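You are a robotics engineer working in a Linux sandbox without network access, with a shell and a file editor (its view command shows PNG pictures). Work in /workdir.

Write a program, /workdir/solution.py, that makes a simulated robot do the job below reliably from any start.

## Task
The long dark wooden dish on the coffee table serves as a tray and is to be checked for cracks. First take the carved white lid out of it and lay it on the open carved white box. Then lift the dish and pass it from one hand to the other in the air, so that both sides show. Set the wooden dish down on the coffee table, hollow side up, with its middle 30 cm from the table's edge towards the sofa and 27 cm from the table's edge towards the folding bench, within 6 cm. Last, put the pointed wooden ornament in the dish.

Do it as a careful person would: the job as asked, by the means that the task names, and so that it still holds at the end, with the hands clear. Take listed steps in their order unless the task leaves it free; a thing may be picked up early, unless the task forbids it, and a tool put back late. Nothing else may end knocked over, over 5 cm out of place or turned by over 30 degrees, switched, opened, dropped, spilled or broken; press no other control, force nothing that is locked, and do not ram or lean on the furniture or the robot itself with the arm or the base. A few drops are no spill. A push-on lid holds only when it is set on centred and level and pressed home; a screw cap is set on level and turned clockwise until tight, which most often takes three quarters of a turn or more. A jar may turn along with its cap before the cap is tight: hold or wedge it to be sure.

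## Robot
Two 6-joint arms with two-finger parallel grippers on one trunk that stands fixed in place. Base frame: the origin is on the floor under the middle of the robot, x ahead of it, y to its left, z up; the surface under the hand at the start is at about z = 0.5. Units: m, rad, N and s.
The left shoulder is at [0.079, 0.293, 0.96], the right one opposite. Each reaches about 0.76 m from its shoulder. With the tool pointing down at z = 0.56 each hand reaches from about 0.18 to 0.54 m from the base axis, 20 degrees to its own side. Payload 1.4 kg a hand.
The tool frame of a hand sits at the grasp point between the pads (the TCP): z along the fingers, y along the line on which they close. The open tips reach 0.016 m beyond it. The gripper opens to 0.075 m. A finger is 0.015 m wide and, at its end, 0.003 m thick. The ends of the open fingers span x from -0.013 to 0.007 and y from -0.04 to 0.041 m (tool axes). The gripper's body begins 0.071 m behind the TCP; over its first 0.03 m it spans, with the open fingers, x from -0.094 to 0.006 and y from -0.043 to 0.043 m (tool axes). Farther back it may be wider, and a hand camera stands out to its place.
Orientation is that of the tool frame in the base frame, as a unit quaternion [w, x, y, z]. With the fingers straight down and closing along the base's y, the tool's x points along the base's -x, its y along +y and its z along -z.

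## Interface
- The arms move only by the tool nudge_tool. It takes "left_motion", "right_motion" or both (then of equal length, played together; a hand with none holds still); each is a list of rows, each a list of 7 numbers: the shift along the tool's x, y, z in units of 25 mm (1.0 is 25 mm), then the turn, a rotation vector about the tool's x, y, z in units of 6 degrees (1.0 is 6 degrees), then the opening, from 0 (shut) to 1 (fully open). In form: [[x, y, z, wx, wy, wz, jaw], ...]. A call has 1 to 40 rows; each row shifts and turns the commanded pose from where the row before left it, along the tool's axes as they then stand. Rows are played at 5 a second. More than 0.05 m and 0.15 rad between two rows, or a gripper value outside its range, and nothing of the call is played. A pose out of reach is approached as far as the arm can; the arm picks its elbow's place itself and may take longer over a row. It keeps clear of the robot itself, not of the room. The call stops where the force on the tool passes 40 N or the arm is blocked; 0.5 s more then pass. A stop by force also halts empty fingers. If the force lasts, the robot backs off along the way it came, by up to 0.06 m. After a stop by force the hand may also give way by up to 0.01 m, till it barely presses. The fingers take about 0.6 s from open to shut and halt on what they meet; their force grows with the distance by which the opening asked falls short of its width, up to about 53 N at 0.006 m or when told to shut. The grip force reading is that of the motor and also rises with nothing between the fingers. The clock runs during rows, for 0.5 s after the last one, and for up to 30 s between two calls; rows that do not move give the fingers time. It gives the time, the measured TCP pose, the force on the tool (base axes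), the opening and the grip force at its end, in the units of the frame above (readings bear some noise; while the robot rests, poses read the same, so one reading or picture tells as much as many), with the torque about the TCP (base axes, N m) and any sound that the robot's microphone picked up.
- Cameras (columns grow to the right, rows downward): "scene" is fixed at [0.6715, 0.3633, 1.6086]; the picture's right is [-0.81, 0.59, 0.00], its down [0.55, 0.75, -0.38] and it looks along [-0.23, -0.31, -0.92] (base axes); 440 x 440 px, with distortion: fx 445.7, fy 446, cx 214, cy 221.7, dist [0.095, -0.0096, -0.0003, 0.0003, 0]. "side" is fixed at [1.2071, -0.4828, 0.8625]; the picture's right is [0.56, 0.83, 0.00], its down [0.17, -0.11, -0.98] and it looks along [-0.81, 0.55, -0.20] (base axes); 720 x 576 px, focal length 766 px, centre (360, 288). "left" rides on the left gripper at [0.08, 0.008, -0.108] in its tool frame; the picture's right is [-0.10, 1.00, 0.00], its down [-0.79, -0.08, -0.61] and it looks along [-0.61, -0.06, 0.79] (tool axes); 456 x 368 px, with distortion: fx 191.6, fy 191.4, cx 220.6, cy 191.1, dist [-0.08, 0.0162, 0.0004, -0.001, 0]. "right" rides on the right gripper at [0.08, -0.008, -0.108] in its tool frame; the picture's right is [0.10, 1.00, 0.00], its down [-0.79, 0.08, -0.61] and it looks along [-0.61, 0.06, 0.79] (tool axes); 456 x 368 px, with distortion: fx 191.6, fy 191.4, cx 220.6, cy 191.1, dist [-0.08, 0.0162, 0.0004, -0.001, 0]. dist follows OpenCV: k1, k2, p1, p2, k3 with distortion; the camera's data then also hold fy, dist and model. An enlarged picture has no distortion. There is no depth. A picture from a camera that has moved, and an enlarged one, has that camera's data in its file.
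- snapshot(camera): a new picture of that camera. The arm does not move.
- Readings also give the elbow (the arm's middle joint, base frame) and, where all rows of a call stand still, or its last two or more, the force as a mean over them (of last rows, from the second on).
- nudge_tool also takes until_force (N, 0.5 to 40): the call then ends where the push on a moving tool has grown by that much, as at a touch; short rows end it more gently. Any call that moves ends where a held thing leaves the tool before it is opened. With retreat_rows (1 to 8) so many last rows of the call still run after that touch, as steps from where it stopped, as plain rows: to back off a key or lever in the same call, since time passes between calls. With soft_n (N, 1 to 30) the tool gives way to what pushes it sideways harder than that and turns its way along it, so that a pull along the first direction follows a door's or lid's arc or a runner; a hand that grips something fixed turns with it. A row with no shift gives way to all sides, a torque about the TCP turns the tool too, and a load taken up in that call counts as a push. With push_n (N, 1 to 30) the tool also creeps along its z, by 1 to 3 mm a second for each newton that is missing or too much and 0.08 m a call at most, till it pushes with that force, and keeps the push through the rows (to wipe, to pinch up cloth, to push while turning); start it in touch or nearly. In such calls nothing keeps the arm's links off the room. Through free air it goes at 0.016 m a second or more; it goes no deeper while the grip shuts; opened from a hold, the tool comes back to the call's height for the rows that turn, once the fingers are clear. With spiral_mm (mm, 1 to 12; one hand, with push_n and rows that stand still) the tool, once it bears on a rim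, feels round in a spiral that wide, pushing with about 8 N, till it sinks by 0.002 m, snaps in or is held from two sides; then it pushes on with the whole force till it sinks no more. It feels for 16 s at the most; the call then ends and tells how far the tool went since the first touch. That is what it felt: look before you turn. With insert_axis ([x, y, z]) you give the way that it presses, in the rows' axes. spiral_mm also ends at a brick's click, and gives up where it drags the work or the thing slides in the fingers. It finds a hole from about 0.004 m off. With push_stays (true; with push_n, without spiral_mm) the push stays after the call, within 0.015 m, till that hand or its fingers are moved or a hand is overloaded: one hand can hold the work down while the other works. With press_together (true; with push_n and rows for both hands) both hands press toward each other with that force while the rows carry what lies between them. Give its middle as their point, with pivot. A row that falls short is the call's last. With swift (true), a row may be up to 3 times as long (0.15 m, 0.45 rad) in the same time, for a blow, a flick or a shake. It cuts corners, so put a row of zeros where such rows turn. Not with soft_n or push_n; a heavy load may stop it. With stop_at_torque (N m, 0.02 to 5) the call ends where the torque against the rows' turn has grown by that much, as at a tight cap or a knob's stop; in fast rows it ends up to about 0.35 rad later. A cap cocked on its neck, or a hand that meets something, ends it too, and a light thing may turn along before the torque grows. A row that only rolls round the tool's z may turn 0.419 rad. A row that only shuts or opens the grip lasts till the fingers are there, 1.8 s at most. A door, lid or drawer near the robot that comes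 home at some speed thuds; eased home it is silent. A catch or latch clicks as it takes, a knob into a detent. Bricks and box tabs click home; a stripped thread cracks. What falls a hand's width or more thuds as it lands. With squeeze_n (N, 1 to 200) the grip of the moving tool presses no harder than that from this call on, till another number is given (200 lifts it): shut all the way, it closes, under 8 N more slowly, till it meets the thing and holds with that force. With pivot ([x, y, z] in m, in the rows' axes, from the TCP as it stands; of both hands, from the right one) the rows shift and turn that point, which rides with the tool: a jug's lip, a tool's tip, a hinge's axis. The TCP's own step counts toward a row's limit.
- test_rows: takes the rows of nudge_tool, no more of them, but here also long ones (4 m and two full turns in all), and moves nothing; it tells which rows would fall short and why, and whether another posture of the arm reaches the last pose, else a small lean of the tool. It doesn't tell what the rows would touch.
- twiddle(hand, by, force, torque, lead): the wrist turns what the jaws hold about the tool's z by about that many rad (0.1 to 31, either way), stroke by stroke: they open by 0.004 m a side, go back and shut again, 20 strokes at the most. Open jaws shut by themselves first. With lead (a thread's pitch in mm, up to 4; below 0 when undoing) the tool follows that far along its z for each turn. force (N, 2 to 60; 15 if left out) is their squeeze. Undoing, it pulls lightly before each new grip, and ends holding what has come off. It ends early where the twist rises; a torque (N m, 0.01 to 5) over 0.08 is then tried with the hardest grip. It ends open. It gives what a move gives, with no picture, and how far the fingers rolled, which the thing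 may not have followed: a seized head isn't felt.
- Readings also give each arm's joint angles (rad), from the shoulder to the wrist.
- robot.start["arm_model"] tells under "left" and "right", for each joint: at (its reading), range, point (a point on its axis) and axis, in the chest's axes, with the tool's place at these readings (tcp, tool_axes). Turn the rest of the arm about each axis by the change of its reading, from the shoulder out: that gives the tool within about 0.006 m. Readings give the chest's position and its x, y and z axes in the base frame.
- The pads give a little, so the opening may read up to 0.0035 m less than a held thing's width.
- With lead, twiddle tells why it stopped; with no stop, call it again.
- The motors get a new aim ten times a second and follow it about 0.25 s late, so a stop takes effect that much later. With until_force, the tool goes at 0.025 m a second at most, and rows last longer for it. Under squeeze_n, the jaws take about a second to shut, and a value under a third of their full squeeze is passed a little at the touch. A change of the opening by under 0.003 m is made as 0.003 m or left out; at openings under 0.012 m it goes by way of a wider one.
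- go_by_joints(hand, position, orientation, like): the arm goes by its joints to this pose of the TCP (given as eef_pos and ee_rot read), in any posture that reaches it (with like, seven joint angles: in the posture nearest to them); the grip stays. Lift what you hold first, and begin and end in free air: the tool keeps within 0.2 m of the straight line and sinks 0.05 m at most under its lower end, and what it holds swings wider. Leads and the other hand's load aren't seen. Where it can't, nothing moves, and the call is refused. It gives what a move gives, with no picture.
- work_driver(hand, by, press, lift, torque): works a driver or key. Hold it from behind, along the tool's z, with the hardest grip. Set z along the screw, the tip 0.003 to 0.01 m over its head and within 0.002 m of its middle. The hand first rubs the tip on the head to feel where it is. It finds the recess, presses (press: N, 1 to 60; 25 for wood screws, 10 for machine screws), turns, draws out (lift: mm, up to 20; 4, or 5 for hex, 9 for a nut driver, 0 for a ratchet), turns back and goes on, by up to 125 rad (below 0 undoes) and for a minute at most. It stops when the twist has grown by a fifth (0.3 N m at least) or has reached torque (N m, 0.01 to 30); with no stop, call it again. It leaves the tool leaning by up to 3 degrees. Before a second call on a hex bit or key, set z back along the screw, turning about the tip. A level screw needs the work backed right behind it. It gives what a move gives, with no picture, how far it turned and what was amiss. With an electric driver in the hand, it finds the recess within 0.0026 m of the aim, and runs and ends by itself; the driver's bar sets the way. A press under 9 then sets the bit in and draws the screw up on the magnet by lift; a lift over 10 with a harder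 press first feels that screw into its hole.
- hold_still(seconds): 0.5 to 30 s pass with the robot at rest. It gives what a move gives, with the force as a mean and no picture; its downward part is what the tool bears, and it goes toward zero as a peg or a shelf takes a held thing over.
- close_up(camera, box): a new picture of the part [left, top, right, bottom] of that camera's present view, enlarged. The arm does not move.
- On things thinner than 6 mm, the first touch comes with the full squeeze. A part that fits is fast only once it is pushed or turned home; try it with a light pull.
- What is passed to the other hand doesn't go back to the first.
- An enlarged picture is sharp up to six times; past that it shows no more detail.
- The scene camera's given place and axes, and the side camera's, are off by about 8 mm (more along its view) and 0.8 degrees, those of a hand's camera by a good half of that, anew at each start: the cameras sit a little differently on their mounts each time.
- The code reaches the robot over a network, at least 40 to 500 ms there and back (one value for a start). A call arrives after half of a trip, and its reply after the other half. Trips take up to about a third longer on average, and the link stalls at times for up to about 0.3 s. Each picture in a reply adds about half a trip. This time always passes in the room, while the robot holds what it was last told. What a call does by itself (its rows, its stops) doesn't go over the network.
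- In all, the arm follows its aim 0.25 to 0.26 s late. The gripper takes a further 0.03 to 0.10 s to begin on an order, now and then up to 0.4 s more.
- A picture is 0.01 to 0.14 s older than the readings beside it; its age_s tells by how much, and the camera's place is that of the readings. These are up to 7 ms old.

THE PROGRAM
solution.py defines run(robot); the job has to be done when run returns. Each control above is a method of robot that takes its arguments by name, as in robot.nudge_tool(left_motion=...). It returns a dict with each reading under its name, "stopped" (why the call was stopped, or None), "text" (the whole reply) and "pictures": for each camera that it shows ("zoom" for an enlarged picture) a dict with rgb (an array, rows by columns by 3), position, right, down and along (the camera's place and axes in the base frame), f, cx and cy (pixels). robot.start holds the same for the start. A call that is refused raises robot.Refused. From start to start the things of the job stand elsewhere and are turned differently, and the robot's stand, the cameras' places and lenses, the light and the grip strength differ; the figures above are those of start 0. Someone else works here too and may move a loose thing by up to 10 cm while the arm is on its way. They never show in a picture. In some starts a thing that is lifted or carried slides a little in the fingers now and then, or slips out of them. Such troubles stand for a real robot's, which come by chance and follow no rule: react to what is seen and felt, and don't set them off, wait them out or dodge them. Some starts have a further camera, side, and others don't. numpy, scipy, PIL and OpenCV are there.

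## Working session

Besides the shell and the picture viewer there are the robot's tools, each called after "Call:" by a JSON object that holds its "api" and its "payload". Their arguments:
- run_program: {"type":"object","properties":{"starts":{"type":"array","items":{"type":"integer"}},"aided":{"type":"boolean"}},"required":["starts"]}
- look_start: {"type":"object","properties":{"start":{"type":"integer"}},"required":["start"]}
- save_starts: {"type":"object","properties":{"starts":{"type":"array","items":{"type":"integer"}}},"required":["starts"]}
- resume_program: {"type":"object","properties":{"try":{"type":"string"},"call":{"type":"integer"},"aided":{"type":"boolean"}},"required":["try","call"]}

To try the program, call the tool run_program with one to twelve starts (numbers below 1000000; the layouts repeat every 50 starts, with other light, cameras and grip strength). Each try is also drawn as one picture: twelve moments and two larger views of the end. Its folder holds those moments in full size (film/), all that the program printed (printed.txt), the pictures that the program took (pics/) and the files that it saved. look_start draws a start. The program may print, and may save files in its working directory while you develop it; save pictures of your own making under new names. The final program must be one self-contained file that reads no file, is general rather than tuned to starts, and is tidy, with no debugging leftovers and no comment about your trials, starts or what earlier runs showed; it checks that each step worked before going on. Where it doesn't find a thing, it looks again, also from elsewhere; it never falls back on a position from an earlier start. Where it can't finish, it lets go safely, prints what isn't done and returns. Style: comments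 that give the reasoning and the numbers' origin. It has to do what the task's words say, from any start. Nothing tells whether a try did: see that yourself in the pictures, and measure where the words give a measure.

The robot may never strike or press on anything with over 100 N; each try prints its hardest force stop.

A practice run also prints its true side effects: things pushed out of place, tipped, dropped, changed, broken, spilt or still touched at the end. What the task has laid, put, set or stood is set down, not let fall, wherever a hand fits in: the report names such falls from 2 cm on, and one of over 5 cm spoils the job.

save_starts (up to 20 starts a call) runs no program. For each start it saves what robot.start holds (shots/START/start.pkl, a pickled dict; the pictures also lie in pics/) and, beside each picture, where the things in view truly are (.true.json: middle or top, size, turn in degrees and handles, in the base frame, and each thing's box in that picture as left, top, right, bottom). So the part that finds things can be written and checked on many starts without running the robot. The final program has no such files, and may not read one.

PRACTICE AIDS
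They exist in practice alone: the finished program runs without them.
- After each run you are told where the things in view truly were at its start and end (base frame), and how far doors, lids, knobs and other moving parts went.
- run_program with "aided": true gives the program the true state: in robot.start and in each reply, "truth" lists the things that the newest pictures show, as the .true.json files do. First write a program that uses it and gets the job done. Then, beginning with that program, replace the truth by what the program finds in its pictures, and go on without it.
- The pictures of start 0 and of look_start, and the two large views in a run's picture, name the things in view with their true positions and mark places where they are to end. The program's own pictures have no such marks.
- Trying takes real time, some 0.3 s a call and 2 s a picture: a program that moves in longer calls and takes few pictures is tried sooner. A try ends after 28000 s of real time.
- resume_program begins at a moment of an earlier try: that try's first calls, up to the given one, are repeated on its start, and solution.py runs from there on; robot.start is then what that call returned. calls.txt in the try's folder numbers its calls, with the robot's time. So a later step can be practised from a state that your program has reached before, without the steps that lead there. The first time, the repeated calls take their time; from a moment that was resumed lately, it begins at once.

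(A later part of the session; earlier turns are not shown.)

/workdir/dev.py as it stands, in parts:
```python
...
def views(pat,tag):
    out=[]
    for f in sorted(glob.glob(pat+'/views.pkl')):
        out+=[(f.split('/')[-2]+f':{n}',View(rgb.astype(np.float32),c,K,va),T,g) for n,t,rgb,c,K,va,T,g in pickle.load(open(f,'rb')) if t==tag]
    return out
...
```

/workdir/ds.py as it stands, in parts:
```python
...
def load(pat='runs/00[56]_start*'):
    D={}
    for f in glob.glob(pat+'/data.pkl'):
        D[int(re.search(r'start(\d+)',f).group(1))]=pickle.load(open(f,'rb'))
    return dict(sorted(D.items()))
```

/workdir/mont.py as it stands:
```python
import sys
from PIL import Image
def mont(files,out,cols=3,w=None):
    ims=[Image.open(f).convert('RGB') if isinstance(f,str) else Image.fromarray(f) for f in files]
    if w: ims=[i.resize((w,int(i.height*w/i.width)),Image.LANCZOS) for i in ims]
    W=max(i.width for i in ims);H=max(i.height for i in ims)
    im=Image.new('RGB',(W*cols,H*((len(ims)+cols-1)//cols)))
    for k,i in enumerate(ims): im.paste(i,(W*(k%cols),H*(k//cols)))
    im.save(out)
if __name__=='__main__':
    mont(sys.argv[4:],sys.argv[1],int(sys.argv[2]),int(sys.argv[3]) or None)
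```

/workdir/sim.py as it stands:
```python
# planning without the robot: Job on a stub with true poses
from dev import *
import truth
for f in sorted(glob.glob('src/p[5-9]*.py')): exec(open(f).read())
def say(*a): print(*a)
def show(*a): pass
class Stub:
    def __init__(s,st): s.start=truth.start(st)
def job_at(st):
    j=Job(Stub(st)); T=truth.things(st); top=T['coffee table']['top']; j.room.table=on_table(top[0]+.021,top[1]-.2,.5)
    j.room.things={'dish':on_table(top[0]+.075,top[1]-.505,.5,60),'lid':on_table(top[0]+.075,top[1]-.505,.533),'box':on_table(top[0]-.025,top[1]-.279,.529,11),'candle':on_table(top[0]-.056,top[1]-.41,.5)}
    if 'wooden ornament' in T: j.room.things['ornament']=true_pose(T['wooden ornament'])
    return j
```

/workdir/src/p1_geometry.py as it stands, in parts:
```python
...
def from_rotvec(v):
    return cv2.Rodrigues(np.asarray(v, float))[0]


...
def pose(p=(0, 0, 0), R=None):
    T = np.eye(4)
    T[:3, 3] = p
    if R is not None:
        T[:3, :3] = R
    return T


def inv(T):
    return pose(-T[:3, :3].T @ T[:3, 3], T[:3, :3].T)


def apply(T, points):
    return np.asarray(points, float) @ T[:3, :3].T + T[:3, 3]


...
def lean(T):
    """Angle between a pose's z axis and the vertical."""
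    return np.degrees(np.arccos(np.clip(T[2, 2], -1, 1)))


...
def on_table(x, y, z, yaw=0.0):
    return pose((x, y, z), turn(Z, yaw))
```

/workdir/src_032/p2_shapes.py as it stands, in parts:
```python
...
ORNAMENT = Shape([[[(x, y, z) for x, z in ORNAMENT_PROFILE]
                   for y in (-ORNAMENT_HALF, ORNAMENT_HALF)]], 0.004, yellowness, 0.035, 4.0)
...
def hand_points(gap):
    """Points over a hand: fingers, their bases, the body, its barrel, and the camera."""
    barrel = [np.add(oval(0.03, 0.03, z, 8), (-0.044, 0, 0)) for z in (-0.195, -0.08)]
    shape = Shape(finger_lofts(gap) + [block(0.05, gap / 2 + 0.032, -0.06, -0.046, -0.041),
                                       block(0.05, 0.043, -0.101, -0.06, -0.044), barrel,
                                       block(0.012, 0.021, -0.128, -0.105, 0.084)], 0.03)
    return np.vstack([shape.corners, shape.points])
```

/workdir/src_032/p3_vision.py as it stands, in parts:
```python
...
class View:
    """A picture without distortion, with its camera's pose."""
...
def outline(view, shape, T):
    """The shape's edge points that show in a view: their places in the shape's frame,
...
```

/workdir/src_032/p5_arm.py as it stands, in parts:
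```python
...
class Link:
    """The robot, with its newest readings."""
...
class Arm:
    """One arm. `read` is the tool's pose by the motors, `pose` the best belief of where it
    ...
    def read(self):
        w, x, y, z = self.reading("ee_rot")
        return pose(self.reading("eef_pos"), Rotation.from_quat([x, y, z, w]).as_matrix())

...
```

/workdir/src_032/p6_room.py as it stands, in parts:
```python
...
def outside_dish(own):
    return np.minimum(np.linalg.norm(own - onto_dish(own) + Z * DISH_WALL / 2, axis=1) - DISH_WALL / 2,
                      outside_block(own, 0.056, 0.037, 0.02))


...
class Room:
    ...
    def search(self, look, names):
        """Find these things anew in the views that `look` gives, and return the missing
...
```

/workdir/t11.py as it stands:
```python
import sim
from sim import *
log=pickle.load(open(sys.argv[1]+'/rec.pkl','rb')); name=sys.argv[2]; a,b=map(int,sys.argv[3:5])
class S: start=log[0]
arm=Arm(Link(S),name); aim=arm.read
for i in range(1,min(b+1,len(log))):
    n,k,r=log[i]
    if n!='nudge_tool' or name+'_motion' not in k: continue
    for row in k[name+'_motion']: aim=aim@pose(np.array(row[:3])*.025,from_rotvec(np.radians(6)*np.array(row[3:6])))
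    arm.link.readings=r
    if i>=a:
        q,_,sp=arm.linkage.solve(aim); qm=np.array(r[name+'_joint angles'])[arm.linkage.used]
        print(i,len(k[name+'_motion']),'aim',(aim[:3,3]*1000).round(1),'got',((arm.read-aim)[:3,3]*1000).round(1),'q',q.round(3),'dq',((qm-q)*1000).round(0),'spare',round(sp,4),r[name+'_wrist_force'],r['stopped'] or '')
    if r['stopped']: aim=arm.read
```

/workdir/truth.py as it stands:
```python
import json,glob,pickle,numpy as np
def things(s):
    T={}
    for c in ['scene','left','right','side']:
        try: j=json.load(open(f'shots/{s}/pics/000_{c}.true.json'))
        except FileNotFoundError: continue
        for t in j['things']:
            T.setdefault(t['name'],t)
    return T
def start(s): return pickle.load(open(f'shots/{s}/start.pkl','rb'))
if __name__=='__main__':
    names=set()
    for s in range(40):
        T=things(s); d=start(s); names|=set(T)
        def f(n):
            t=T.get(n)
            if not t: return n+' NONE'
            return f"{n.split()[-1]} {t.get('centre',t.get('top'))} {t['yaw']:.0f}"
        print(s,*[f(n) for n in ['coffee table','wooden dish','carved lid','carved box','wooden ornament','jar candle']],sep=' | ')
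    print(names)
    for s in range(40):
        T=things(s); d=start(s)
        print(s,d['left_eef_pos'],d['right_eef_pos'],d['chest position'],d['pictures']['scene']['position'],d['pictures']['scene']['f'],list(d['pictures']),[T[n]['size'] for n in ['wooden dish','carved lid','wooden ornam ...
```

```bash
cd /workdir; grep -v "plan score\|  candle\|  dish\|  ornament" runs/034_start108/dbg.txt | sed -n '/STEP put/,$p' | cut -c1-170; python mont.py v/a.png 2 600 runs/034_start133/film/11_225s.png runs/034_start133/d133_findornament.jpg
```

```text
[134] STEP put_ornament
[134] ornament plan left tilt 56 (0.025, 0.035)
[135] left travel False 0 0.04
[138] left sees ornament [ 2.3  0.7 -2.8] [  0.2  14.8 -10.7] 0.78
[138] left sees ornament [ 2.1  1.5 -1.6] [ -3.8  11.7 -10.9] 0.76
[138]    offset [-24.9  -1.3  12.9] skew [-1.1  1.1 -3.4]
[140] left sees ornament [-0.7 -0.3 -1.4] [4.8 0.2 0.2] 0.84
[140]    offset [-28.   -3.9  12.6] skew [-2.7  1.  -3.5]
[141]    settle [-1.6 -2.7  0.6]
[142]    settle [-0.8 -1.5  1.2]
[143]    settle [ 3.   0.3 -0.4]
[144]    settle [1.8 1.6 0.8]
[145]    settle [0.4 0.4 0.1]
[147] gap 0.0296 51.8
[149] left holds [ 2.3  0.4 -2.2 -1.3 -0.4  2.5] 0.78 0.0294
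[149] left travel True 0.04 0
[152] left sees dish [-2.9  5.2  2.9] [ -9.5 -19.6  -0.3] 0.71
[152]    offset [-34.4   7.3  11.9] skew [-3.4 -0.7  2.9]
[153] left holds [ 0.9  0.4 -1.4 -0.3  1.1 -0.3] 0.78 0.0294
[155]    settle [-14.4   5.3  -0.7]
[155] SETBACK something holds the left hand back
[156] left travel True 0.04 0.04
[160] left holds [-0.3  0.1 -0.8  1.1  1.5 -0.6] 0.81 0.0294
[162]    lower 0.6345 0.0 [-6.2, 1.4, 4.4]
[163]    lower 0.6313 0.0008 [-4.5, 1.3, 3.8]
[164]    lower 0.631 0.0045 [-2.2, -0.3, 3.2]
[165]    lower 0.6311 0.0086 [0.6, -0.2, 3.0]
[169] left travel False 0.08 0
[174]   lid [419.6 107.2 553.6  -0.3   0.1  11.9] 0.90
[174]   lid again [420.  106.4 555.9  -0.9   0.3  12. ] 0.90
[175] room candle [396. -27. 500.] 3 | box [423. 105. 529.] 12 | lid [420. 106. 556.] 12 | dish [459. 384. 500.] 48 | ornament [604. 264. 499.] 46 | 
[175] STEP put_ornament
[175] ornament plan left tilt 63 (0.025, 0.035)
[176] left travel False 0 0.08
[179] left sees ornament [ 1.   1.1 -5. ] [ 0.3 11.  -8.6] 0.84
[179] left sees ornament [-0.5  3.1 -4.1] [-9.6  0.7 -8.7] 0.81
[179]    offset [-22.2  -4.    8.9] skew [-3.8 -0.  -3.5]
[181] left sees ornament [-0.1 -0.6 -0.1] [ 7.4  0.8 -1.9] 0.83
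[181]    offset [-28.2  -5.   11.1] skew [-4.1  0.3 -3.2]
[182]    settle [-0.6 -1.1  0.2]
[184] gap 0.0296 52.0
[186] left holds [ 2.3  0.8 -1.7  0.2 -1.3  2.5] 0.74 0.0294
[186] left travel True 0.04 0
[189] left sees dish [-2.7  4.4  3.6] [ -3.4 -14.1   0.7] 0.73
[189]    offset [-36.8   2.8   9. ] skew [-3.3 -0.9  3. ]
[190] left holds [ 0.1 -0.1 -1.4  2.5  0.8  0.3] 0.75 0.0294
[192]    settle [-12.5   5.4   0.3]
[192] SETBACK something holds the left hand back
[193] left travel True 0.04 0.04
[197] left holds [ 3.1 -1.2 -2.3 -2.  -1.1  0.5] 0.74 0.0294
[199]    lower 0.6346 0.0036 [-10.4, 1.7, 4.6]
[200]    lower 0.6319 0.0049 [3.3, -1.9, -1.0]
[201]    lower 0.6299 0.0069 [-6.2, 0.9, 3.3]
[202]    lower 0.6295 0.0105 [-7.2, 1.9, 5.7]
[206] left travel False 0.08 0
[211]   lid [419.6 107.2 553.5  -0.3   0.1  11.9] 0.90
[211]   lid again [420.  106.4 555.9  -0.9   0.3  12. ] 0.90
[212] room candle [396. -27. 500.] 2 | box [423. 105. 529.] 12 | lid [420. 106. 556.] 12 | dish [459. 384. 500.] 48 | ornament [606. 247. 499.] 51 | 
[212] STEP put_ornament
[212] ornament plan left tilt 58 (0.055, 0.069)
[213] left travel False 0 0
[215] left sees ornament [-2.3  2.9  0.9] [ -2.1  -9.4 -17. ] 0.83
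[215] left sees ornament [0.2 0.3 0.3] [ -0.5  -7.4 -17.1] 0.51
[215]    offset [-31.   13.5  16. ] skew [-1.2 -0.8  3.4]
[217] left sees ornament [-0.3  0.1 -1.1] [-0.  -0.5  1.6] 0.82
[217]    offset [-31.9  12.6  14.5] skew [-2.3 -0.8  3.1]
[218]    settle [-0.5 -0.4 -0.3]
[220] gap 0.0642 52.1
[222] left holds [-2.9  2.6 -1.   3.7  0.4  3.3] 0.85 0.064
[222] left travel True 0.04 0
[225] left sees dish [1.  2.7 0.9] [-20.2  17.    7.9] 0.88
[225]    offset [-20.8  -0.7   6.2] skew [-0.1 -1.6  1.2]
[226] left holds [-0.9 -0.9  1.7 -2.1  1.6 -0.5] 0.86 0.064
[228]    settle [-1.   0.2  0. ]
[229]    lower 0.6196 0.0004 [-1.7, -0.4, 4.2]
[230]    lower 0.6147 0.0 [-0.8, -1.3, 1.4]
[231]    lower 0.6097 0.0 [-1.3, -0.8, 1.4]
[232]    lower 0.6069 0.0012 [-1.5, 0.3, 2.2]
[233]    lower 0.6043 0.0026 [-0.5, 0.1, 1.5]
[234]    lower 0.6041 0.0064 [0.3, -0.9, 2.7]
[238] left travel False 0.13 0
[243]   lid [419.6 107.2 553.6  -0.3   0.1  11.9] 0.89
[243]   lid again [420.  106.4 555.9  -0.9   0.3  12. ] 0.89
[244] room candle [396. -27. 500.] 1 | box [423. 105. 529.] 12 | lid [420. 106. 556.] 12 | dish [459. 384. 500.] 48 | ornament [456. 384. 528.] 133 | 
[244] end time [413.4]
```

View /workdir/v/a.png

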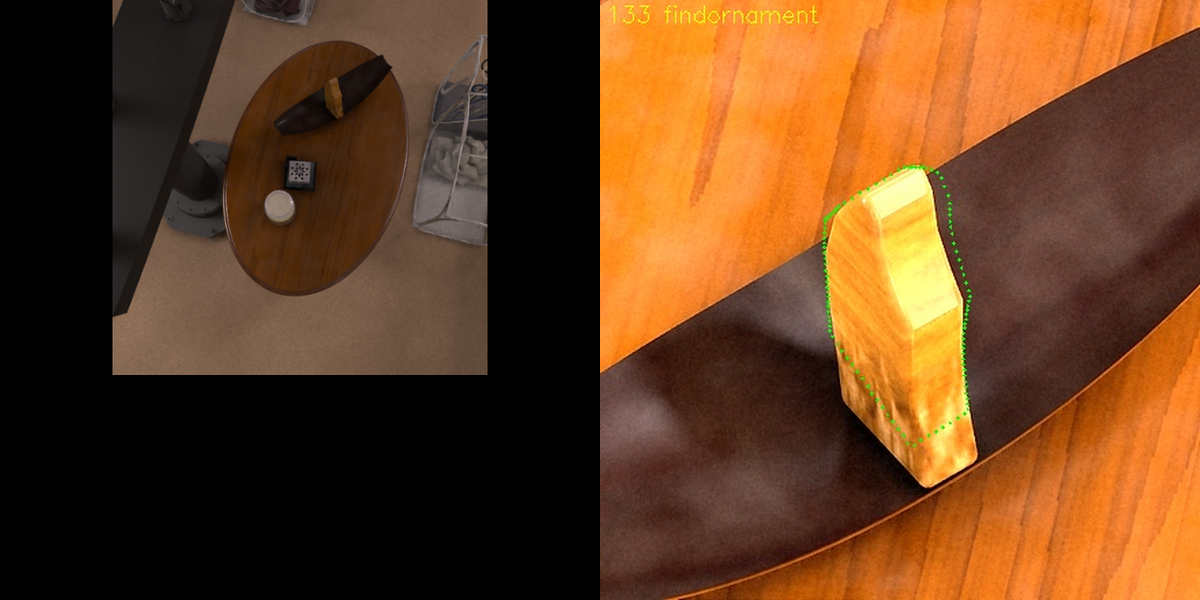

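```bash
cd /workdir; python t11.py runs/034_start108 left 147 165; python - <<'E'
import pickle
log=pickle.load(open('runs/034_start108/rec.pkl','rb'))
for i in (154,155): print([l for l in log[i][2]['text'].splitlines() if 'left' in l and ('reach' in l or 'force' in l or 'torque' in l or 'joint' in l)])
E
```

```text
147 1 aim [624.  286.9 587.6] got [6.2 1.6 3.7] q [ 0.182  1.527  1.21  -0.357  2.271  0.552] dq [ -2.   7. -23.  -4.   8. -13.] spare 0.0595 [-3.4, 1.3, 3.7] 
148 5 aim [625.8 284.2 638.7] got [ -7.2   4.2 -18.2] q [ 0.189  1.357  1.35  -0.335  2.283  0.562] dq [ -6.  43. -22.   5.  -5. -14.] spare 0.0774 [3.3, 1.0, -5.3] 
150 4 aim [621.5 285.4 676.6] got [ -6.    4.  -17.5] q [ 0.188  1.226  1.44  -0.279  2.282  0.562] dq [ -5.  39. -11. -11.  -4. -16.] spare 0.09 [4.9, -0.4, -6.1] 
151 29 aim [445.9 423.2 697.5] got [-2.7  2.1 -4.3] q [-0.603  0.94   1.939  0.027  0.572 -1.26 ] dq [  3.   1.   9. -11.  30.   7.] spare 0.1752 [-1.0, -3.3, 0.8] 
154 7 aim [505.5 364.1 650.6] got [-1.6  3.8  0.2] q [-0.396  1.142  1.79  -0.264  0.648 -0.86 ] dq [ -5.  -6.  -3.  25.  12. -20.] spare 0.1473 [-2.8, 0.6, 3.2] 
155 5 aim [501.7 365.7 635.1] got [ 7.8  1.7 12.3] q [-0.402  1.19   1.772 -0.285  0.65  -0.857] dq [ -3. -22. -13.  23. -23.  -5.] spare 0.1441 [-2.6, -2.3, 5.5] 
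156 1 aim [501.7 365.7 635.1] got [ 7.8  1.7 12.3] q [-0.402  1.19   1.772 -0.285  0.65  -0.857] dq [ -3. -22. -14.  23. -23.  -5.] spare 0.1441 [-3.6, -0.9, 6.8] 
157 4 aim [506.2 367.1 685.7] got [-2.2  0.5 -9.1] q [-0.401  1.025  1.838 -0.199  0.65  -0.855] dq [ -0.  27. -19.  16.   4.  -7.] spare 0.1561 [3.6, 2.1, -7.1] 
158 29 aim [638.  278.7 676.5] got [-3.9  4.  -6.8] q [ 0.181  1.251  1.398 -0.299  2.254  0.683] dq [ -6.   7.   9. -10. -11. -25.] spare 0.084 [-4.2, 1.7, 1.6] 
159 3 aim [641.5 275.  636.6] got [-7.9  5.7 -7.7] q [ 0.182  1.383  1.311 -0.358  2.242  0.703] dq [ -6.   8.   3.  21.   2. -22.] spare 0.0722 [-5.6, 1.8, 2.3] 
161 2 aim [642.8 276.9 642. ] got [-5.3  4.2 -8.5] q [ 0.191  1.383  1.31  -0.378  2.287  0.68 ] dq [-6. 12. -6. 24. -8. -8.] spare 0.0721 [-3.1, 0.6, 0.4] 
162 3 aim [642.8 276.9 630.7] got [-5.6  4.2 -8.1] q [ 0.191  1.421  1.277 -0.38   2.287  0.68 ] dq [-6. 10. -3. 19. -6. -8.] spare 0.0678 [-6.2, 1.4, 4.4] 
163 3 aim [642.8 277.2 619.8] got [ 0.1  3.7 -0.4] q [ 0.191  1.46   1.244 -0.384  2.29   0.681] dq [ -6.  -1.  -7.  16.  -7. -13.] spare 0.0636 [-4.5, 1.3, 3.8] 
164 3 aim [638.1 276.6 615. ] got [4.6 3.6 4.1] q [ 0.191  1.46   1.26  -0.39   2.28   0.681] dq [ -4.   1. -21.  11.   8. -14.] spare 0.0657 [-2.2, -0.3, 3.2] 
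165 3 aim [632.2 279.5 609.3] got [10.1  2.6  9.9] q [ 0.186  1.461  1.271 -0.376  2.271  0.69 ] dq [ -3.   0. -27. -10.  17. -23.] spare 0.067 [0.6, -0.2, 3.0] 
['left_wrist_force: [-2.8, 0.6, 3.2]', 'left_wrist_torque: [-0.03, 0.06, -0.01]', 'left_grip_force: 50.6', 'left_joint angles: [-0.401, 1.136, 0.0, 1.787, -0.239, 0.66, -0.88]', "left joints allow a turn about the tool's z of: [1.047, -2.967]"]
['left_wrist_force: [-2.6, -2.3, 5.5]', 'left_wrist_torque: [0.16, 0.17, 0.06]', 'left_grip_force: 49.8', 'left_joint angles: [-0.405, 1.168, 0.0, 1.759, -0.262, 0.627, -0.862]', "left joints allow a turn about the tool's z of: [1.047, -2.967]"]
```

```bash
cd /workdir; d=runs/034_start108; python mont.py v/a.png 3 500 $d/d140_ornament.jpg $d/d149_heldornament.jpg $d/d152_dish.jpg $d/d153_heldornament.jpg $d/d160_heldornament.jpg $d/d186_heldornament.jpg
```

```text
(no output)
```

View /workdir/v/a.png

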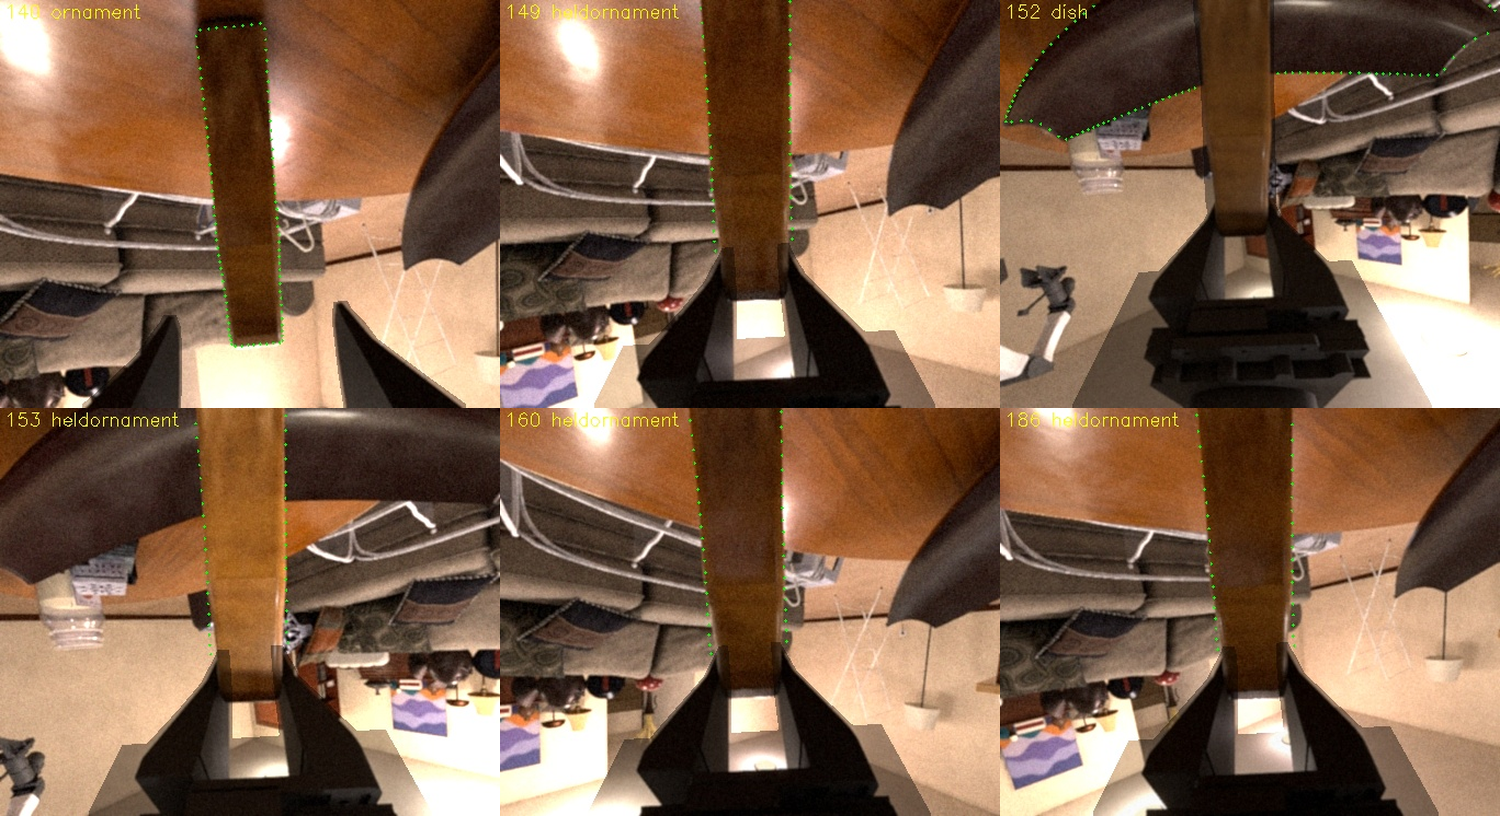

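```bash
cd /workdir; cat dev.py | head -40; cat > t35.py <<'E'
from dev import *
ims=[]
for run,ns in (('034_start108',(149,153,160,186,190)),('034_start114',None),('034_start100',None)):
    for n,tag,rgb,cam,K,valid,T,guess in pickle.load(open(f'runs/{run}/views.pkl','rb')):
        if tag=='heldornament' and (ns is None or n in ns):
            v=View(rgb.astype(np.float32),cam,K); im=np.clip(rgb*(110/rgb.mean()),0,255).astype(np.uint8).copy()
            for p in outline(v,ORNAMENT,guess)[1]: cv2.circle(im,tuple(int(a) for a in p),1,(0,255,0),-1)
            cv2.putText(im,f'{run[4:]} {n}',(4,16),0,.6,(255,255,0),1); ims.append(im)
ims=ims[:9]; cv2.imwrite('v/a.png',np.vstack([np.hstack(ims[k:k+3]) for k in (0,3,6)])[...,::-1])
E
python t35.py; for s in 114 100; do sed -n '/STEP put/,$p' runs/034_start$s/dbg.txt | grep "plan left\|offset\|holds\|lower\|settle"; done
```

```text
import pickle,glob,mont,re,time,sys
for f in sorted(glob.glob('src/p[1-4]*.py')): exec(open(f).read())
np.set_printoptions(precision=4,suppress=True,linewidth=170)
def toolview(l):
    v=View.of(l[2]); p,R=l[3][l[1]]; return View(v.rgb,inv(pose(p,R))@v.camera,v.K,v.valid)
def draw(v,shape,T,im=None,col=(0,255,0),gain=1.5):
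    im=np.clip(v.rgb*gain,0,255).astype(np.uint8) if im is None else im
    for p in outline(v,shape,T)[1]: cv2.circle(im,tuple(np.round(p*8).astype(int)),6,col,-1,shift=3)
    return im
def six(T): return np.r_[T[:3,3]*1000,np.degrees(to_rotvec(T[:3,:3]))].round(1)
def true_pose(t):
    c=t['centre']; z=t['foot_top_z'][0]
    if t['name']=='carved lid': z=t['foot_top_z'][1]-LID_HIGH
    return on_table(c[0],c[1],z,t['yaw'])
def views(pat,tag):
    out=[]
    for f in sorted(glob.glob(pat+'/views.pkl')):
        out+=[(f.split('/')[-2]+f':{n}',View(rgb.astype(np.float32),c,K,va),T,g) for n,t,rgb,c,K,va,T,g in pickle.load(open(f,'rb')) if t==tag]
    return out
def pic(v,shape,T,text=''):
    im=draw(v,shape,T,gain=110/max(v.rgb.mean(),30)); cv2.putText(im,text,(4,16),0,0.55,(255,255,0),1); return im
[95] ornament plan left tilt 56 (0.025, 0.035)
[98]    offset [12.4 33.9 -1.8] skew [1.1 2.9 2.7]
[100]    offset [12.5 35.1 -4.9] skew [0.5 2.6 2.6]
[101]    settle [-1.4  2.5 -0.6]
[102]    settle [0.6 0.2 0.5]
[106] left holds [ 0.5  1.  -2.6 -0.9 -1.7 -0.9] 0.77 0.0295
[109]    offset [14.5 25.5 -5.5] skew [0.1 2.2 1.1]
[110] left holds [ 0.2  0.4 -0.9  0.4  1.8  0. ] 0.82 0.0295
[112]    settle [1.  1.9 0.2]
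[113]    settle [ 1.7 -1.5 -0.2]
[114]    settle [ 0.3 -0.4  0. ]
[115]    lower 0.64 0.0 [-2.5, -0.1, 2.9]
[116]    lower 0.6355 0.0 [-1.7, 0.7, 3.4]
[117]    lower 0.6312 0.0 [-0.5, 0.6, 1.3]
[118]    lower 0.6303 0.0031 [-2.6, -0.8, 3.8]
[119]    lower 0.6298 0.0066 [0.6, -0.8, 3.0]
[98] ornament plan left tilt 56 (0.025, 0.035)
[101]    offset [ 8.9 10.2 10.9] skew [-2.7  2.5  1.2]
[103]    offset [ 6.3 10.1  8.7] skew [-3.9  3.6  0.9]
[104]    settle [ 0.6 -0.2  0.9]
[108] left holds [-4.2  0.1 -3.2  0.1 -0.6 -0.4] 0.81 0.0297
[111]    offset [ 4.4  6.2 -0.2] skew [-2.8  1.5  0.5]
[112] left holds [ 0.2  0.3  2.4  0.2  2.  -0.4] 0.70 0.0297
[114]    settle [-0.6  1.8  1.1]
[115]    settle [ 2.1 -2.   0.7]
[116]    settle [ 0.2 -0.2  0.2]
[117]    lower 0.6378 0.0 [-1.0, -0.2, 1.8]
[118]    lower 0.6332 0.0 [-1.4, -0.6, 1.7]
[119]    lower 0.6286 0.0 [0.0, 0.6, 1.8]
[120]    lower 0.6258 0.0012 [-2.7, -0.8, 4.2]
[121]    lower 0.6248 0.0042 [-2.3, -0.9, 7.1]
[122]    lower 0.6244 0.0078 [-2.3, 0.1, 5.5]
```

View /workdir/v/a.png

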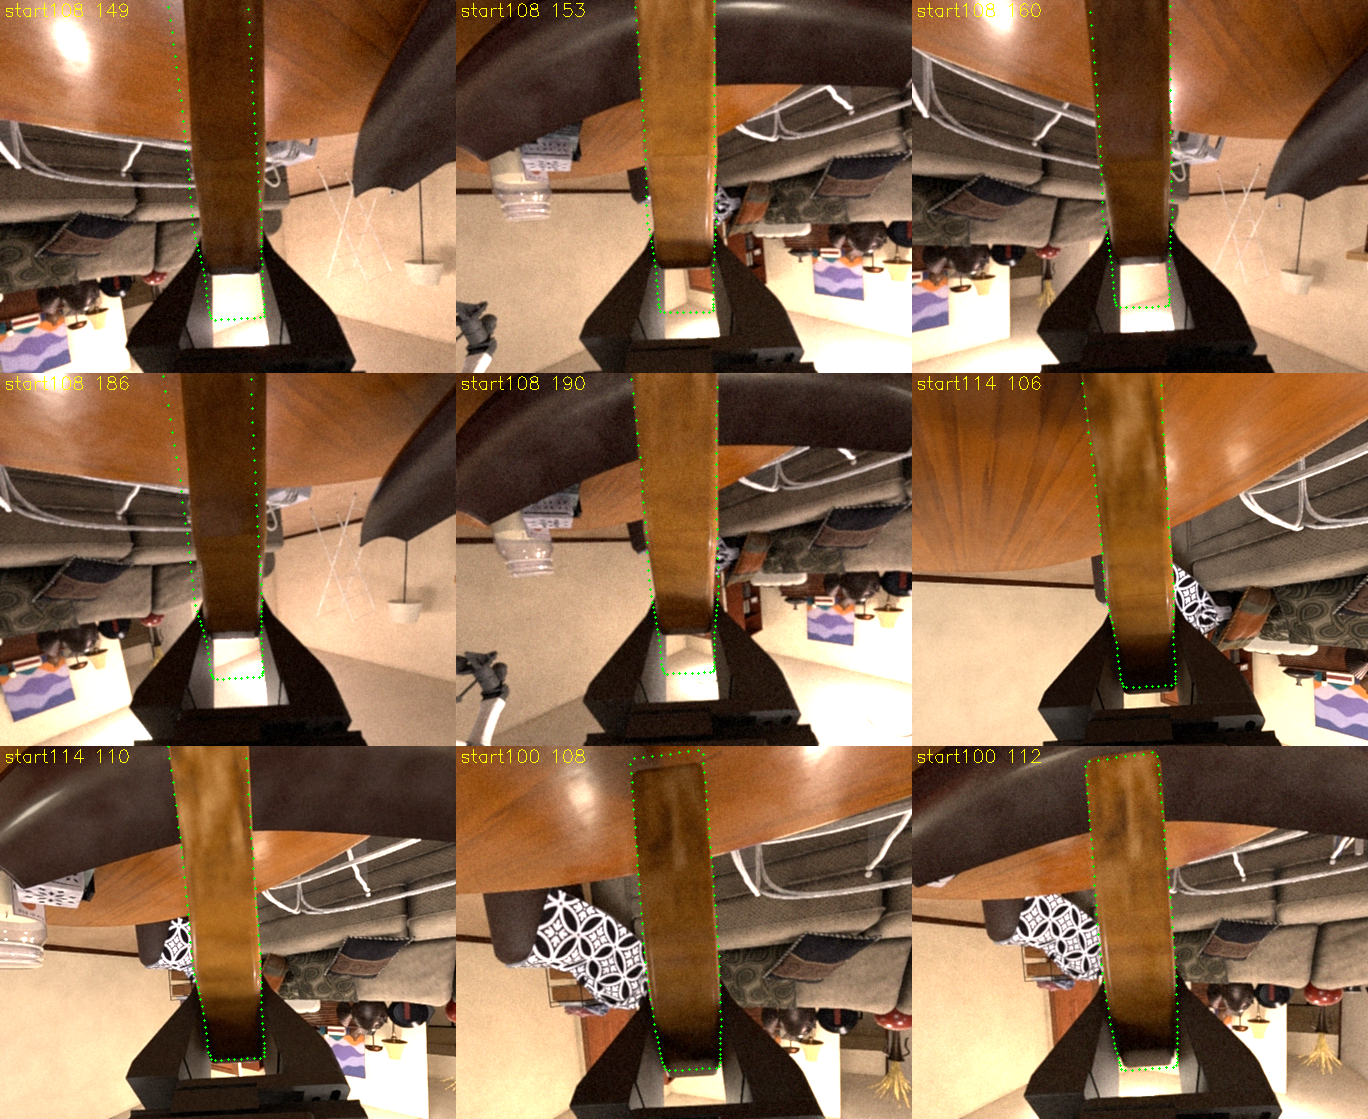

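```bash
cd /workdir; sed -n 118,132p runs/034_start133/calls.txt; python t11.py runs/034_start133 left 115 128; cat > solution.py <<'E'
def run(robot):
    r=robot.hold_still(seconds=.5); s=robot.snapshot(camera='scene')
    for t in s.get('truth',[]):
        if 'wooden' in t['name']: print(t['name'],t['centre'],t['yaw'],t['tilt'],t['foot_top_z'])
    robot.snapshot(camera='left')
    if 'side' in robot.start['pictures']: robot.snapshot(camera='side')
E
```

```text
118 203.7 s nudge_tool
119 204.9 s nudge_tool
120 206.2 s nudge_tool
121 207.4 s nudge_tool
122 208.6 s nudge_tool
123 209.9 s nudge_tool
124 210.7 s nudge_tool
125 211.7 s nudge_tool
126 212.6 s nudge_tool
127 216.2 s nudge_tool
128 218.8 s nudge_tool
129 223.2 s nudge_tool
130 223.3 s snapshot
131 223.6 s close_up
132 224.1 s close_up
115 6 aim [485.1 324.2 623.3] got [-6.1 -0.4 -2. ] q [ 0.244  1.315  1.988 -0.99   2.566  0.584] dq [ 4. -8. 14. 27. -2. 13.] spare 0.1848 [-0.9, -1.1, 1.5] 
116 3 aim [488.4 320.  614.3] got [-6.2  1.1 -2.7] q [ 0.251  1.352  1.953 -0.998  2.564  0.594] dq [-0. -5. 14. 19. -5.  1.] spare 0.1779 [-1.4, -0.7, 2.4] 
117 2 aim [487.1 323.8 620.5] got [ -9.   -0.4 -10.9] q [ 0.246  1.329  1.97  -0.986  2.574  0.596] dq [  2.  18.   2.  19. -15.   1.] spare 0.1812 [0.6, -0.1, -5.4] 
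118 2 aim [494.2 320.2 624.6] got [-12.4   2.2 -12.4] q [ 0.25   1.326  1.958 -0.997  2.576  0.595] dq [ -2.  21.  12.   7. -17.  -5.] spare 0.1789 [-0.3, -0.6, -5.2] 
119 3 aim [487.4 322.  610.5] got [-5.1  0.3 -2.5] q [ 0.25   1.372  1.942 -1.013  2.576  0.595] dq [ -0.  -4.  16.   4. -16.  -0.] spare 0.1757 [-1.3, 0.7, 2.5] 
120 3 aim [486.6 321.  603.7] got [-3.8  0.2 -1.1] q [ 0.25   1.388  1.926 -0.998  2.563  0.585] dq [-0. -4. 13.  5. -6.  3.] spare 0.1726 [-0.9, -0.2, 2.1] 
121 3 aim [488.2 323.3 599.7] got [-2.9 -1.6  0.4] q [ 0.243  1.409  1.911 -1.016  2.563  0.593] dq [ 5. -9. 14.  4. -8. -7.] spare 0.1697 [-0.9, -1.7, 4.5] 
122 3 aim [484.9 322.8 595.4] got [ 0.  -1.4  2.2] q [ 0.249  1.421  1.902 -1.003  2.573  0.599] dq [ -1. -14.  14.   5. -14.  -2.] spare 0.1681 [-0.4, -1.1, 4.3] 
123 3 aim [483.7 323.3 591.7] got [ 2.7 -1.9  6. ] q [ 0.249  1.437  1.895 -1.019  2.573  0.588] dq [ -1. -25.  14.  12. -11.  -0.] spare 0.1668 [-0.3, -0.8, 5.8] 
124 1 aim [483.6 323.3 598.8] got [-0.4 -0.7 -1.5] q [ 0.249  1.41   1.919 -1.015  2.573  0.588] dq [-1. -0. -1.  6. -9.  4.] spare 0.1712 [1.7, -1.8, -0.3] 
125 1 aim [483.6 323.3 598.8] got [ 0.7 -1.1 -0.4] q [ 0.249  1.41   1.919 -1.015  2.573  0.588] dq [ 1. -0. -1. -1. -7. -0.] spare 0.1712 [0.6, 0.3, 1.1] 
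126 1 aim [483.6 323.3 598.8] got [ 0.7 -0.8 -0.2] q [ 0.249  1.41   1.919 -1.015  2.573  0.588] dq [-1. -0.  1. -1. -7.  2.] spare 0.1712 [1.0, 0.4, -1.6] 
127 15 aim [442.5 274.4 634. ] got [ 1.   2.7 -1.2] q [ 0.43   1.233  2.088 -0.768  2.702  0.879] dq [ -9.   8.  -1. -21.  -2.  -3.] spare 0.2049 [1.9, 1.7, -3.5] 
128 9 aim [441.1 274.2 769.1] got [-1.2  0.1 -3.9] q [ 0.432  0.687  2.309 -0.446  2.703  0.884] dq [-1. 11.  2. -6. -3.  3.] spare 0.2522 [3.3, 1.6, -4.7] 
```

Call:
{"api": "resume_program", "payload": {"try": "034_start133", "call": 124, "aided": true}}

```text
start 133: the program ran to its end; ended at 212 s after 3 calls; force stops 0; side effects: burl ornament is still touched; long dish is still touched; picture: runs/035_start133/film.png
truly, at the start (base frame, m): carved lid middle [0.545, -0.175, 0.535], turned -90.0 degrees; carved box middle [0.445, 0.051, 0.541], turned -79.0 degrees; wooden dish middle [0.545, -0.175, 0.546], turned -120.0 degrees; coffee table top [0.47, 0.33, 0.5], turned -90.0 degrees; wooden ornament middle [0.673, 0.119, 0.571], turned 71.0 degrees; glass lid middle [0.414, -0.08, 0.628], turned -90.0 degrees; jar candle middle [0.414, -0.08, 0.562], turned 148.0 degrees; glass coaster middle [0.447, 0.051, 0.526], turned -80.0 degrees; glass coaster middle [0.447, 0.052, 0.521], turned -81.0 degrees; glass coaster middle [0.447, 0.051, 0.516], turned -80.0 degrees; glass coaster middle [0.447, 0.052, 0.511], turned -82.0 degrees; coaster stand middle [0.447, 0.052, 0.523], turned -81.0 degrees
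truly, at the end (base frame, m): carved lid middle [0.444, 0.051, 0.556], turned -79.0 degrees; carved box middle [0.445, 0.051, 0.541], turned -79.0 degrees; wooden dish middle [0.487, 0.322, 0.549], turned -132.0 degrees; coffee table top [0.47, 0.33, 0.5], turned -90.0 degrees; wooden ornament middle [0.49, 0.326, 0.604], turned 141.0 degrees; glass coaster middle [0.447, 0.051, 0.526], turned -80.0 degrees; glass coaster middle [0.447, 0.052, 0.521], turned -81.0 degrees; glass coaster middle [0.447, 0.051, 0.516], turned -80.0 degrees; glass coaster middle [0.447, 0.052, 0.511], turned -82.0 degrees; coaster stand middle [0.447, 0.052, 0.523], turned -81.0 degrees; glass lid middle [0.414, -0.08, 0.628], turned -90.0 degrees; jar candle middle [0.414, -0.08, 0.562], turned 148.0 degrees
wooden dish [0.487, 0.322, 0.549] -132.0 2 [0.494, 0.603]
wooden ornament [0.49, 0.326, 0.604] 141.0 2 [0.532, 0.676]
```

Call:
{"api": "resume_program", "payload": {"try": "034_start133", "call": 126, "aided": true}}

```text
start 133: the program ran to its end; ended at 214 s after 3 calls; force stops 0; side effects: long dish is still touched; picture: runs/036_start133/film.png
truly, at the start (base frame, m): carved lid middle [0.545, -0.175, 0.535], turned -90.0 degrees; carved box middle [0.445, 0.051, 0.541], turned -79.0 degrees; wooden dish middle [0.545, -0.175, 0.546], turned -120.0 degrees; coffee table top [0.47, 0.33, 0.5], turned -90.0 degrees; wooden ornament middle [0.673, 0.119, 0.571], turned 71.0 degrees; glass lid middle [0.414, -0.08, 0.628], turned -90.0 degrees; jar candle middle [0.414, -0.08, 0.562], turned 148.0 degrees; glass coaster middle [0.447, 0.051, 0.526], turned -80.0 degrees; glass coaster middle [0.447, 0.052, 0.521], turned -81.0 degrees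; glass coaster middle [0.447, 0.051, 0.516], turned -80.0 degrees; glass coaster middle [0.447, 0.052, 0.511], turned -82.0 degrees; coaster stand middle [0.447, 0.052, 0.523], turned -81.0 degrees
truly, at the end (base frame, m): carved lid middle [0.444, 0.051, 0.556], turned -79.0 degrees; carved box middle [0.445, 0.051, 0.541], turned -79.0 degrees; wooden dish middle [0.487, 0.323, 0.548], turned -132.0 degrees; coffee table top [0.47, 0.33, 0.5], turned -90.0 degrees; wooden ornament middle [0.486, 0.317, 0.6], turned 149.0 degrees; glass coaster middle [0.447, 0.051, 0.526], turned -80.0 degrees; glass coaster middle [0.447, 0.052, 0.521], turned -81.0 degrees; glass coaster middle [0.447, 0.051, 0.516], turned -80.0 degrees; glass coaster middle [0.447, 0.052, 0.511], turned -82.0 degrees; coaster stand middle [0.447, 0.052, 0.523], turned -81.0 degrees; glass lid middle [0.414, -0.08, 0.628], turned -90.0 degrees; jar candle middle [0.414, -0.08, 0.562], turned 148.0 degrees
wooden dish [0.487, 0.323, 0.548] -132.0 2 [0.496, 0.6]
wooden ornament [0.486, 0.317, 0.6] 149.0 10 [0.523, 0.677]
```

```bash
cd /workdir; ls runs/035_start133/pics; python mont.py v/a.png 3 600 runs/035_start133/pics/*.png
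```

```text
153_scene.json
153_scene.png
154_left.json
154_left.png
```

View /workdir/v/a.png

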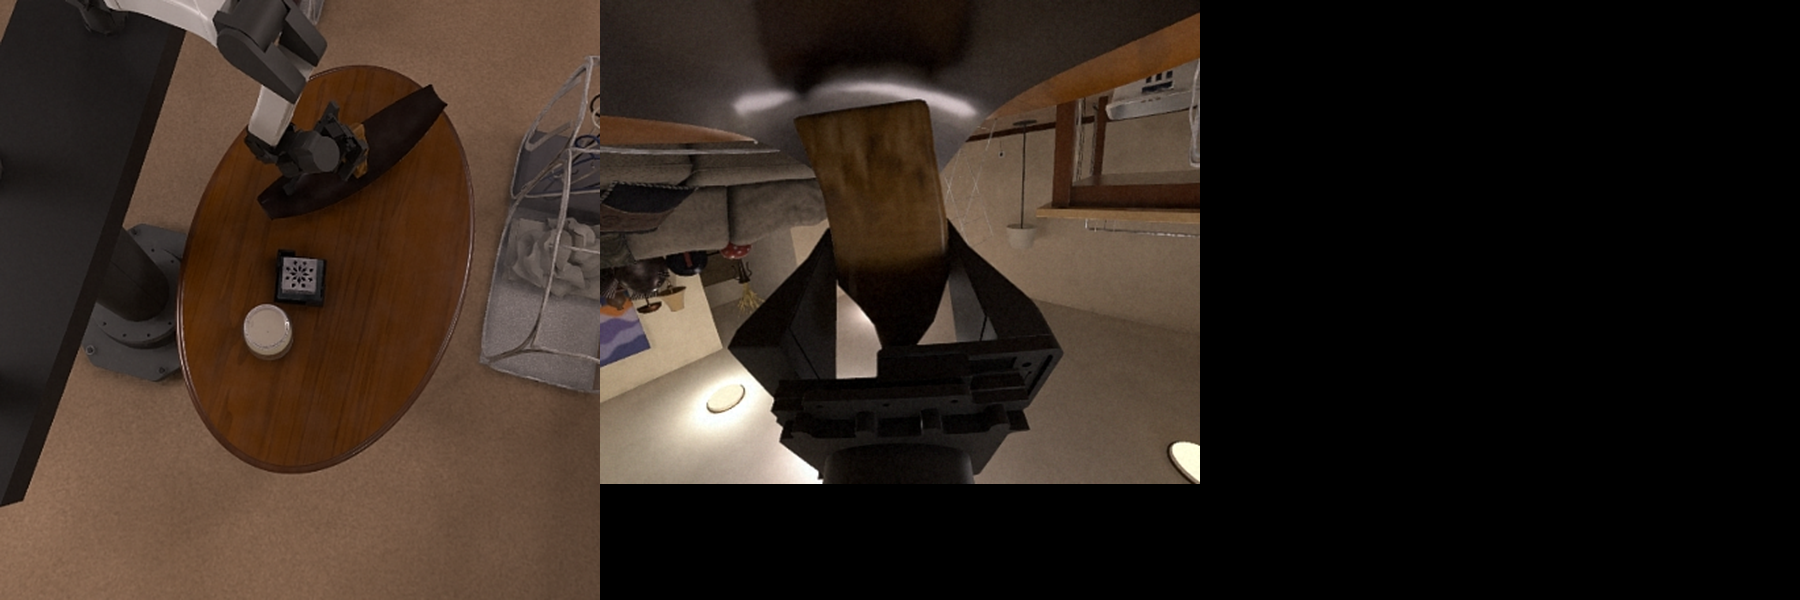

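```bash
cd /workdir; cat > t36.py <<'E'
import sim
from sim import *
for f in sorted(glob.glob('runs/0[23]*/dbg.txt')):
    t=open(f).read()
    if 'STEP put' not in t or f<'runs/027' or not glob.glob(f[:-7]+'rec.pkl'): continue
    t=t[t.rfind('STEP put'):]
    p=re.search(r'ornament plan (\w+) tilt (\d+) \(([\d.]+)',t); h=re.findall(r'holds \[([^]]*)\]',t); o=re.findall(r'offset \[([^]]*)\] skew \[([^]]*)\]',t); l=re.findall(r'\[(\d+)\]    lower ([\d.]+)',t)
    d=re.findall(r'dish \[([^]]*)\] (-?\d+) ',t)
    if not(p and l and d): continue
    log=pickle.load(open(f[:-7]+'rec.pkl','rb'))
    if len(log)<=int(l[-1][0]): continue
    class S: start=log[0]
    arm=Arm(Link(S),p.group(1)); arm.link.readings=log[int(l[-1][0])][2]
    arm.offset=np.array(o[-1][0].split(),float)/1000; arm.skew=from_rotvec(np.radians(np.array(o[-1][1].split(),float)))
    D=on_table(*np.array(d[-1][0].split(),float)/1000,float(d[-1][1]))
    P=apply(arm.pose,hand_points(.064)); g=outside_dish(apply(inv(D),P)); k=g.argmin()
    own=apply(inv(D),arm.pose[:3,3])
    print(f[5:-8].ljust(13),'side' if p.group(3)=='0.055' else 'face',p.group(2),'holds',np.array(h[0].split(),float)[[0,1,2,4]],'rest',l[-1][1],'clear',round(g[k]*1000),hand_points(.064)[k].round(3),'tilt',round(180-lean(arm.pose)))
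E
python t36.py | sort -k2,3
```

```text
027_start7    side 58 holds [-4.   3.3  0.6 -1.9] rest 0.6144 clear 30 [ 0.096  0.021 -0.105] tilt 58
028_start3    side 58 holds [ 0.2 -2.6  0.4  1.6] rest 0.6113 clear 18 [ 0.096  0.021 -0.105] tilt 63
028_start19   face 0 holds [ 2.8  0.3 -3.9  0.5] rest 0.6272 clear 84 [ 0.006 -0.034  0.016] tilt 1
028_start63   face 0 holds [ 1.7 -0.2  0.1  1.3] rest 0.6324 clear 89 [0.006 0.034 0.016] tilt 1
028_start65   face 0 holds [ 1.3 -0.2 -2.6  1.6] rest 0.6297 clear 86 [0.006 0.034 0.016] tilt 3
032_start74   face 0 holds [ 4.7 -0.5 -3.7  0.8] rest 0.6281 clear 84 [-0.001  0.033  0.016] tilt 1
028_start34   face 14 holds [-1.3 -0.  -0.1  0.4] rest 0.6315 clear 87 [0.006 0.034 0.016] tilt 15
032_start34   face 14 holds [-0.5  0.1  0.2  1.8] rest 0.6336 clear 89 [0.006 0.034 0.016] tilt 16
032_start73   face 14 holds [-0.4 -0.6  3.6  1.1] rest 0.631 clear 87 [0.006 0.034 0.016] tilt 15
032_start81   face 14 holds [ 1.9  0.8  0.9 -0. ] rest 0.6344 clear 90 [ 0.006 -0.034  0.016] tilt 15
027_start27   face 21 holds [ 2.7  0.1  3.1 -0.5] rest 0.6416 clear 98 [0.006 0.034 0.016] tilt 21
028_start60   face 21 holds [-1.3  0.1  1.9  0.2] rest 0.6325 clear 88 [0.006 0.034 0.016] tilt 23
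028_start67   face 21 holds [ 1.5 -0.  -0.7  0.9] rest 0.6319 clear 88 [0.006 0.034 0.016] tilt 22
032_start78   face 21 holds [ 2.2 -0.3 -1.9  2. ] rest 0.6296 clear 85 [0.006 0.034 0.016] tilt 23
032_start76   face 28 holds [-0.7  0.1  3.5  0.7] rest 0.6329 clear 89 [0.006 0.034 0.016] tilt 27
032_start82   face 28 holds [ 4.  -0.5 -0.3  0.6] rest 0.6307 clear 87 [0.006 0.034 0.016] tilt 29
032_start87   face 28 holds [-1.   0.2 -5.2  1.7] rest 0.6361 clear 93 [0.006 0.034 0.016] tilt 38
032_start89   face 35 holds [-2.2 -1.2 -0.3  2.2] rest 0.6294 clear 85 [0.006 0.034 0.016] tilt 39
028_start66   face 42 holds [-0.1 -0.1 -0.2  1.7] rest 0.6304 clear 88 [ 0.006 -0.034  0.016] tilt 45
028_start68   face 49 holds [-2.  -0.3 -1.  -0.7] rest 0.6271 clear 85 [0.006 0.034 0.016] tilt 53
028_start71   face 49 holds [-3.4 -0.9 -0.9 -1.9] rest 0.6266 clear 84 [ 0.006 -0.034  0.016] tilt 52
032_start85   face 49 holds [ 1.  -0.3 -1.5 -1.1] rest 0.638 clear 96 [0.006 0.034 0.016] tilt 49
027_start29   face 56 holds [-0.4 -0.2 -2.2 -0.5] rest 0.6258 clear 84 [ 0.006 -0.034  0.016] tilt 58
027_start14   face 63 holds [ 2.2 -0.2  0.1  0.4] rest 0.6355 clear 82 [ 0.096 -0.021 -0.105] tilt 66
027_start30   face 63 holds [ 4.9 -3.5 -4.9  3. ] rest 0.6441 clear 94 [ 0.096 -0.021 -0.105] tilt 63
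032_start72   side 58 holds [-4.4  2.  -0.2  0.1] rest 0.6063 clear 12 [ 0.096  0.021 -0.105] tilt 62
032_start88   side 58 holds [-4.   1.4  0.6  2.7] rest 0.6101 clear 13 [ 0.096  0.021 -0.105] tilt 64
034_start72   side 58 holds [-0.8  2.3 -2.  -0.2] rest 0.6087 clear 15 [ 0.096  0.021 -0.105] tilt 63
027_start25   side 62 holds [-0.8  1.3  0.3  1.3] rest 0.6157 clear 19 [ 0.096  0.021 -0.105] tilt 65
027_start33   side 62 holds [-8.1  2.1  0.9  1. ] rest 0.6013 clear -2 [ 0.096  0.021 -0.128] tilt 68
034_start104  face 0 holds [ 3.5 -0.4 -2.   1.6] rest 0.6317 clear 88 [ 0.006 -0.034  0.016] tilt 2
034_start120  face 0 holds [-1.8  0.5 -0.5  2.1] rest 0.6319 clear 87 [ 0.006 -0.034  0.016] tilt 2
034_start100  face 56 holds [-4.2  0.1 -3.2 -0.6] rest 0.6244 clear 83 [ 0.006 -0.034  0.016] tilt 58
034_start101  face 56 holds [-1.1 -0.4  1.6 -0. ] rest 0.6244 clear 84 [0.006 0.034 0.016] tilt 60
034_start114  face 56 holds [ 0.5  1.  -2.6 -1.7] rest 0.6298 clear 87 [ 0.006 -0.034  0.016] tilt 57
034_start106  side 58 holds [-4.8  1.6  1.6  1.9] rest 0.6107 clear 19 [ 0.096 -0.021 -0.105] tilt 62
034_start108  side 58 holds [-2.9  2.6 -1.   0.4] rest 0.6041 clear 14 [ 0.096 -0.021 -0.105] tilt 61
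034_start129  side 58 holds [ 0.7  1.3 -1.8 -0.3] rest 0.6154 clear 31 [ 0.096  0.021 -0.105] tilt 59
034_start136  side 58 holds [-2.1  1.3  0.8  1.1] rest 0.6124 clear 23 [ 0.096  0.021 -0.105] tilt 61
034_start125  side 62 holds [-6.4  2.4 -0.   0.8] rest 0.6099 clear 9 [ 0.096 -0.021 -0.105] tilt 66
034_start133  side 62 holds [-9.5  2.9 -2.6  2.6] rest 0.6003 clear -1 [ 0.096 -0.021 -0.105] tilt 67
```

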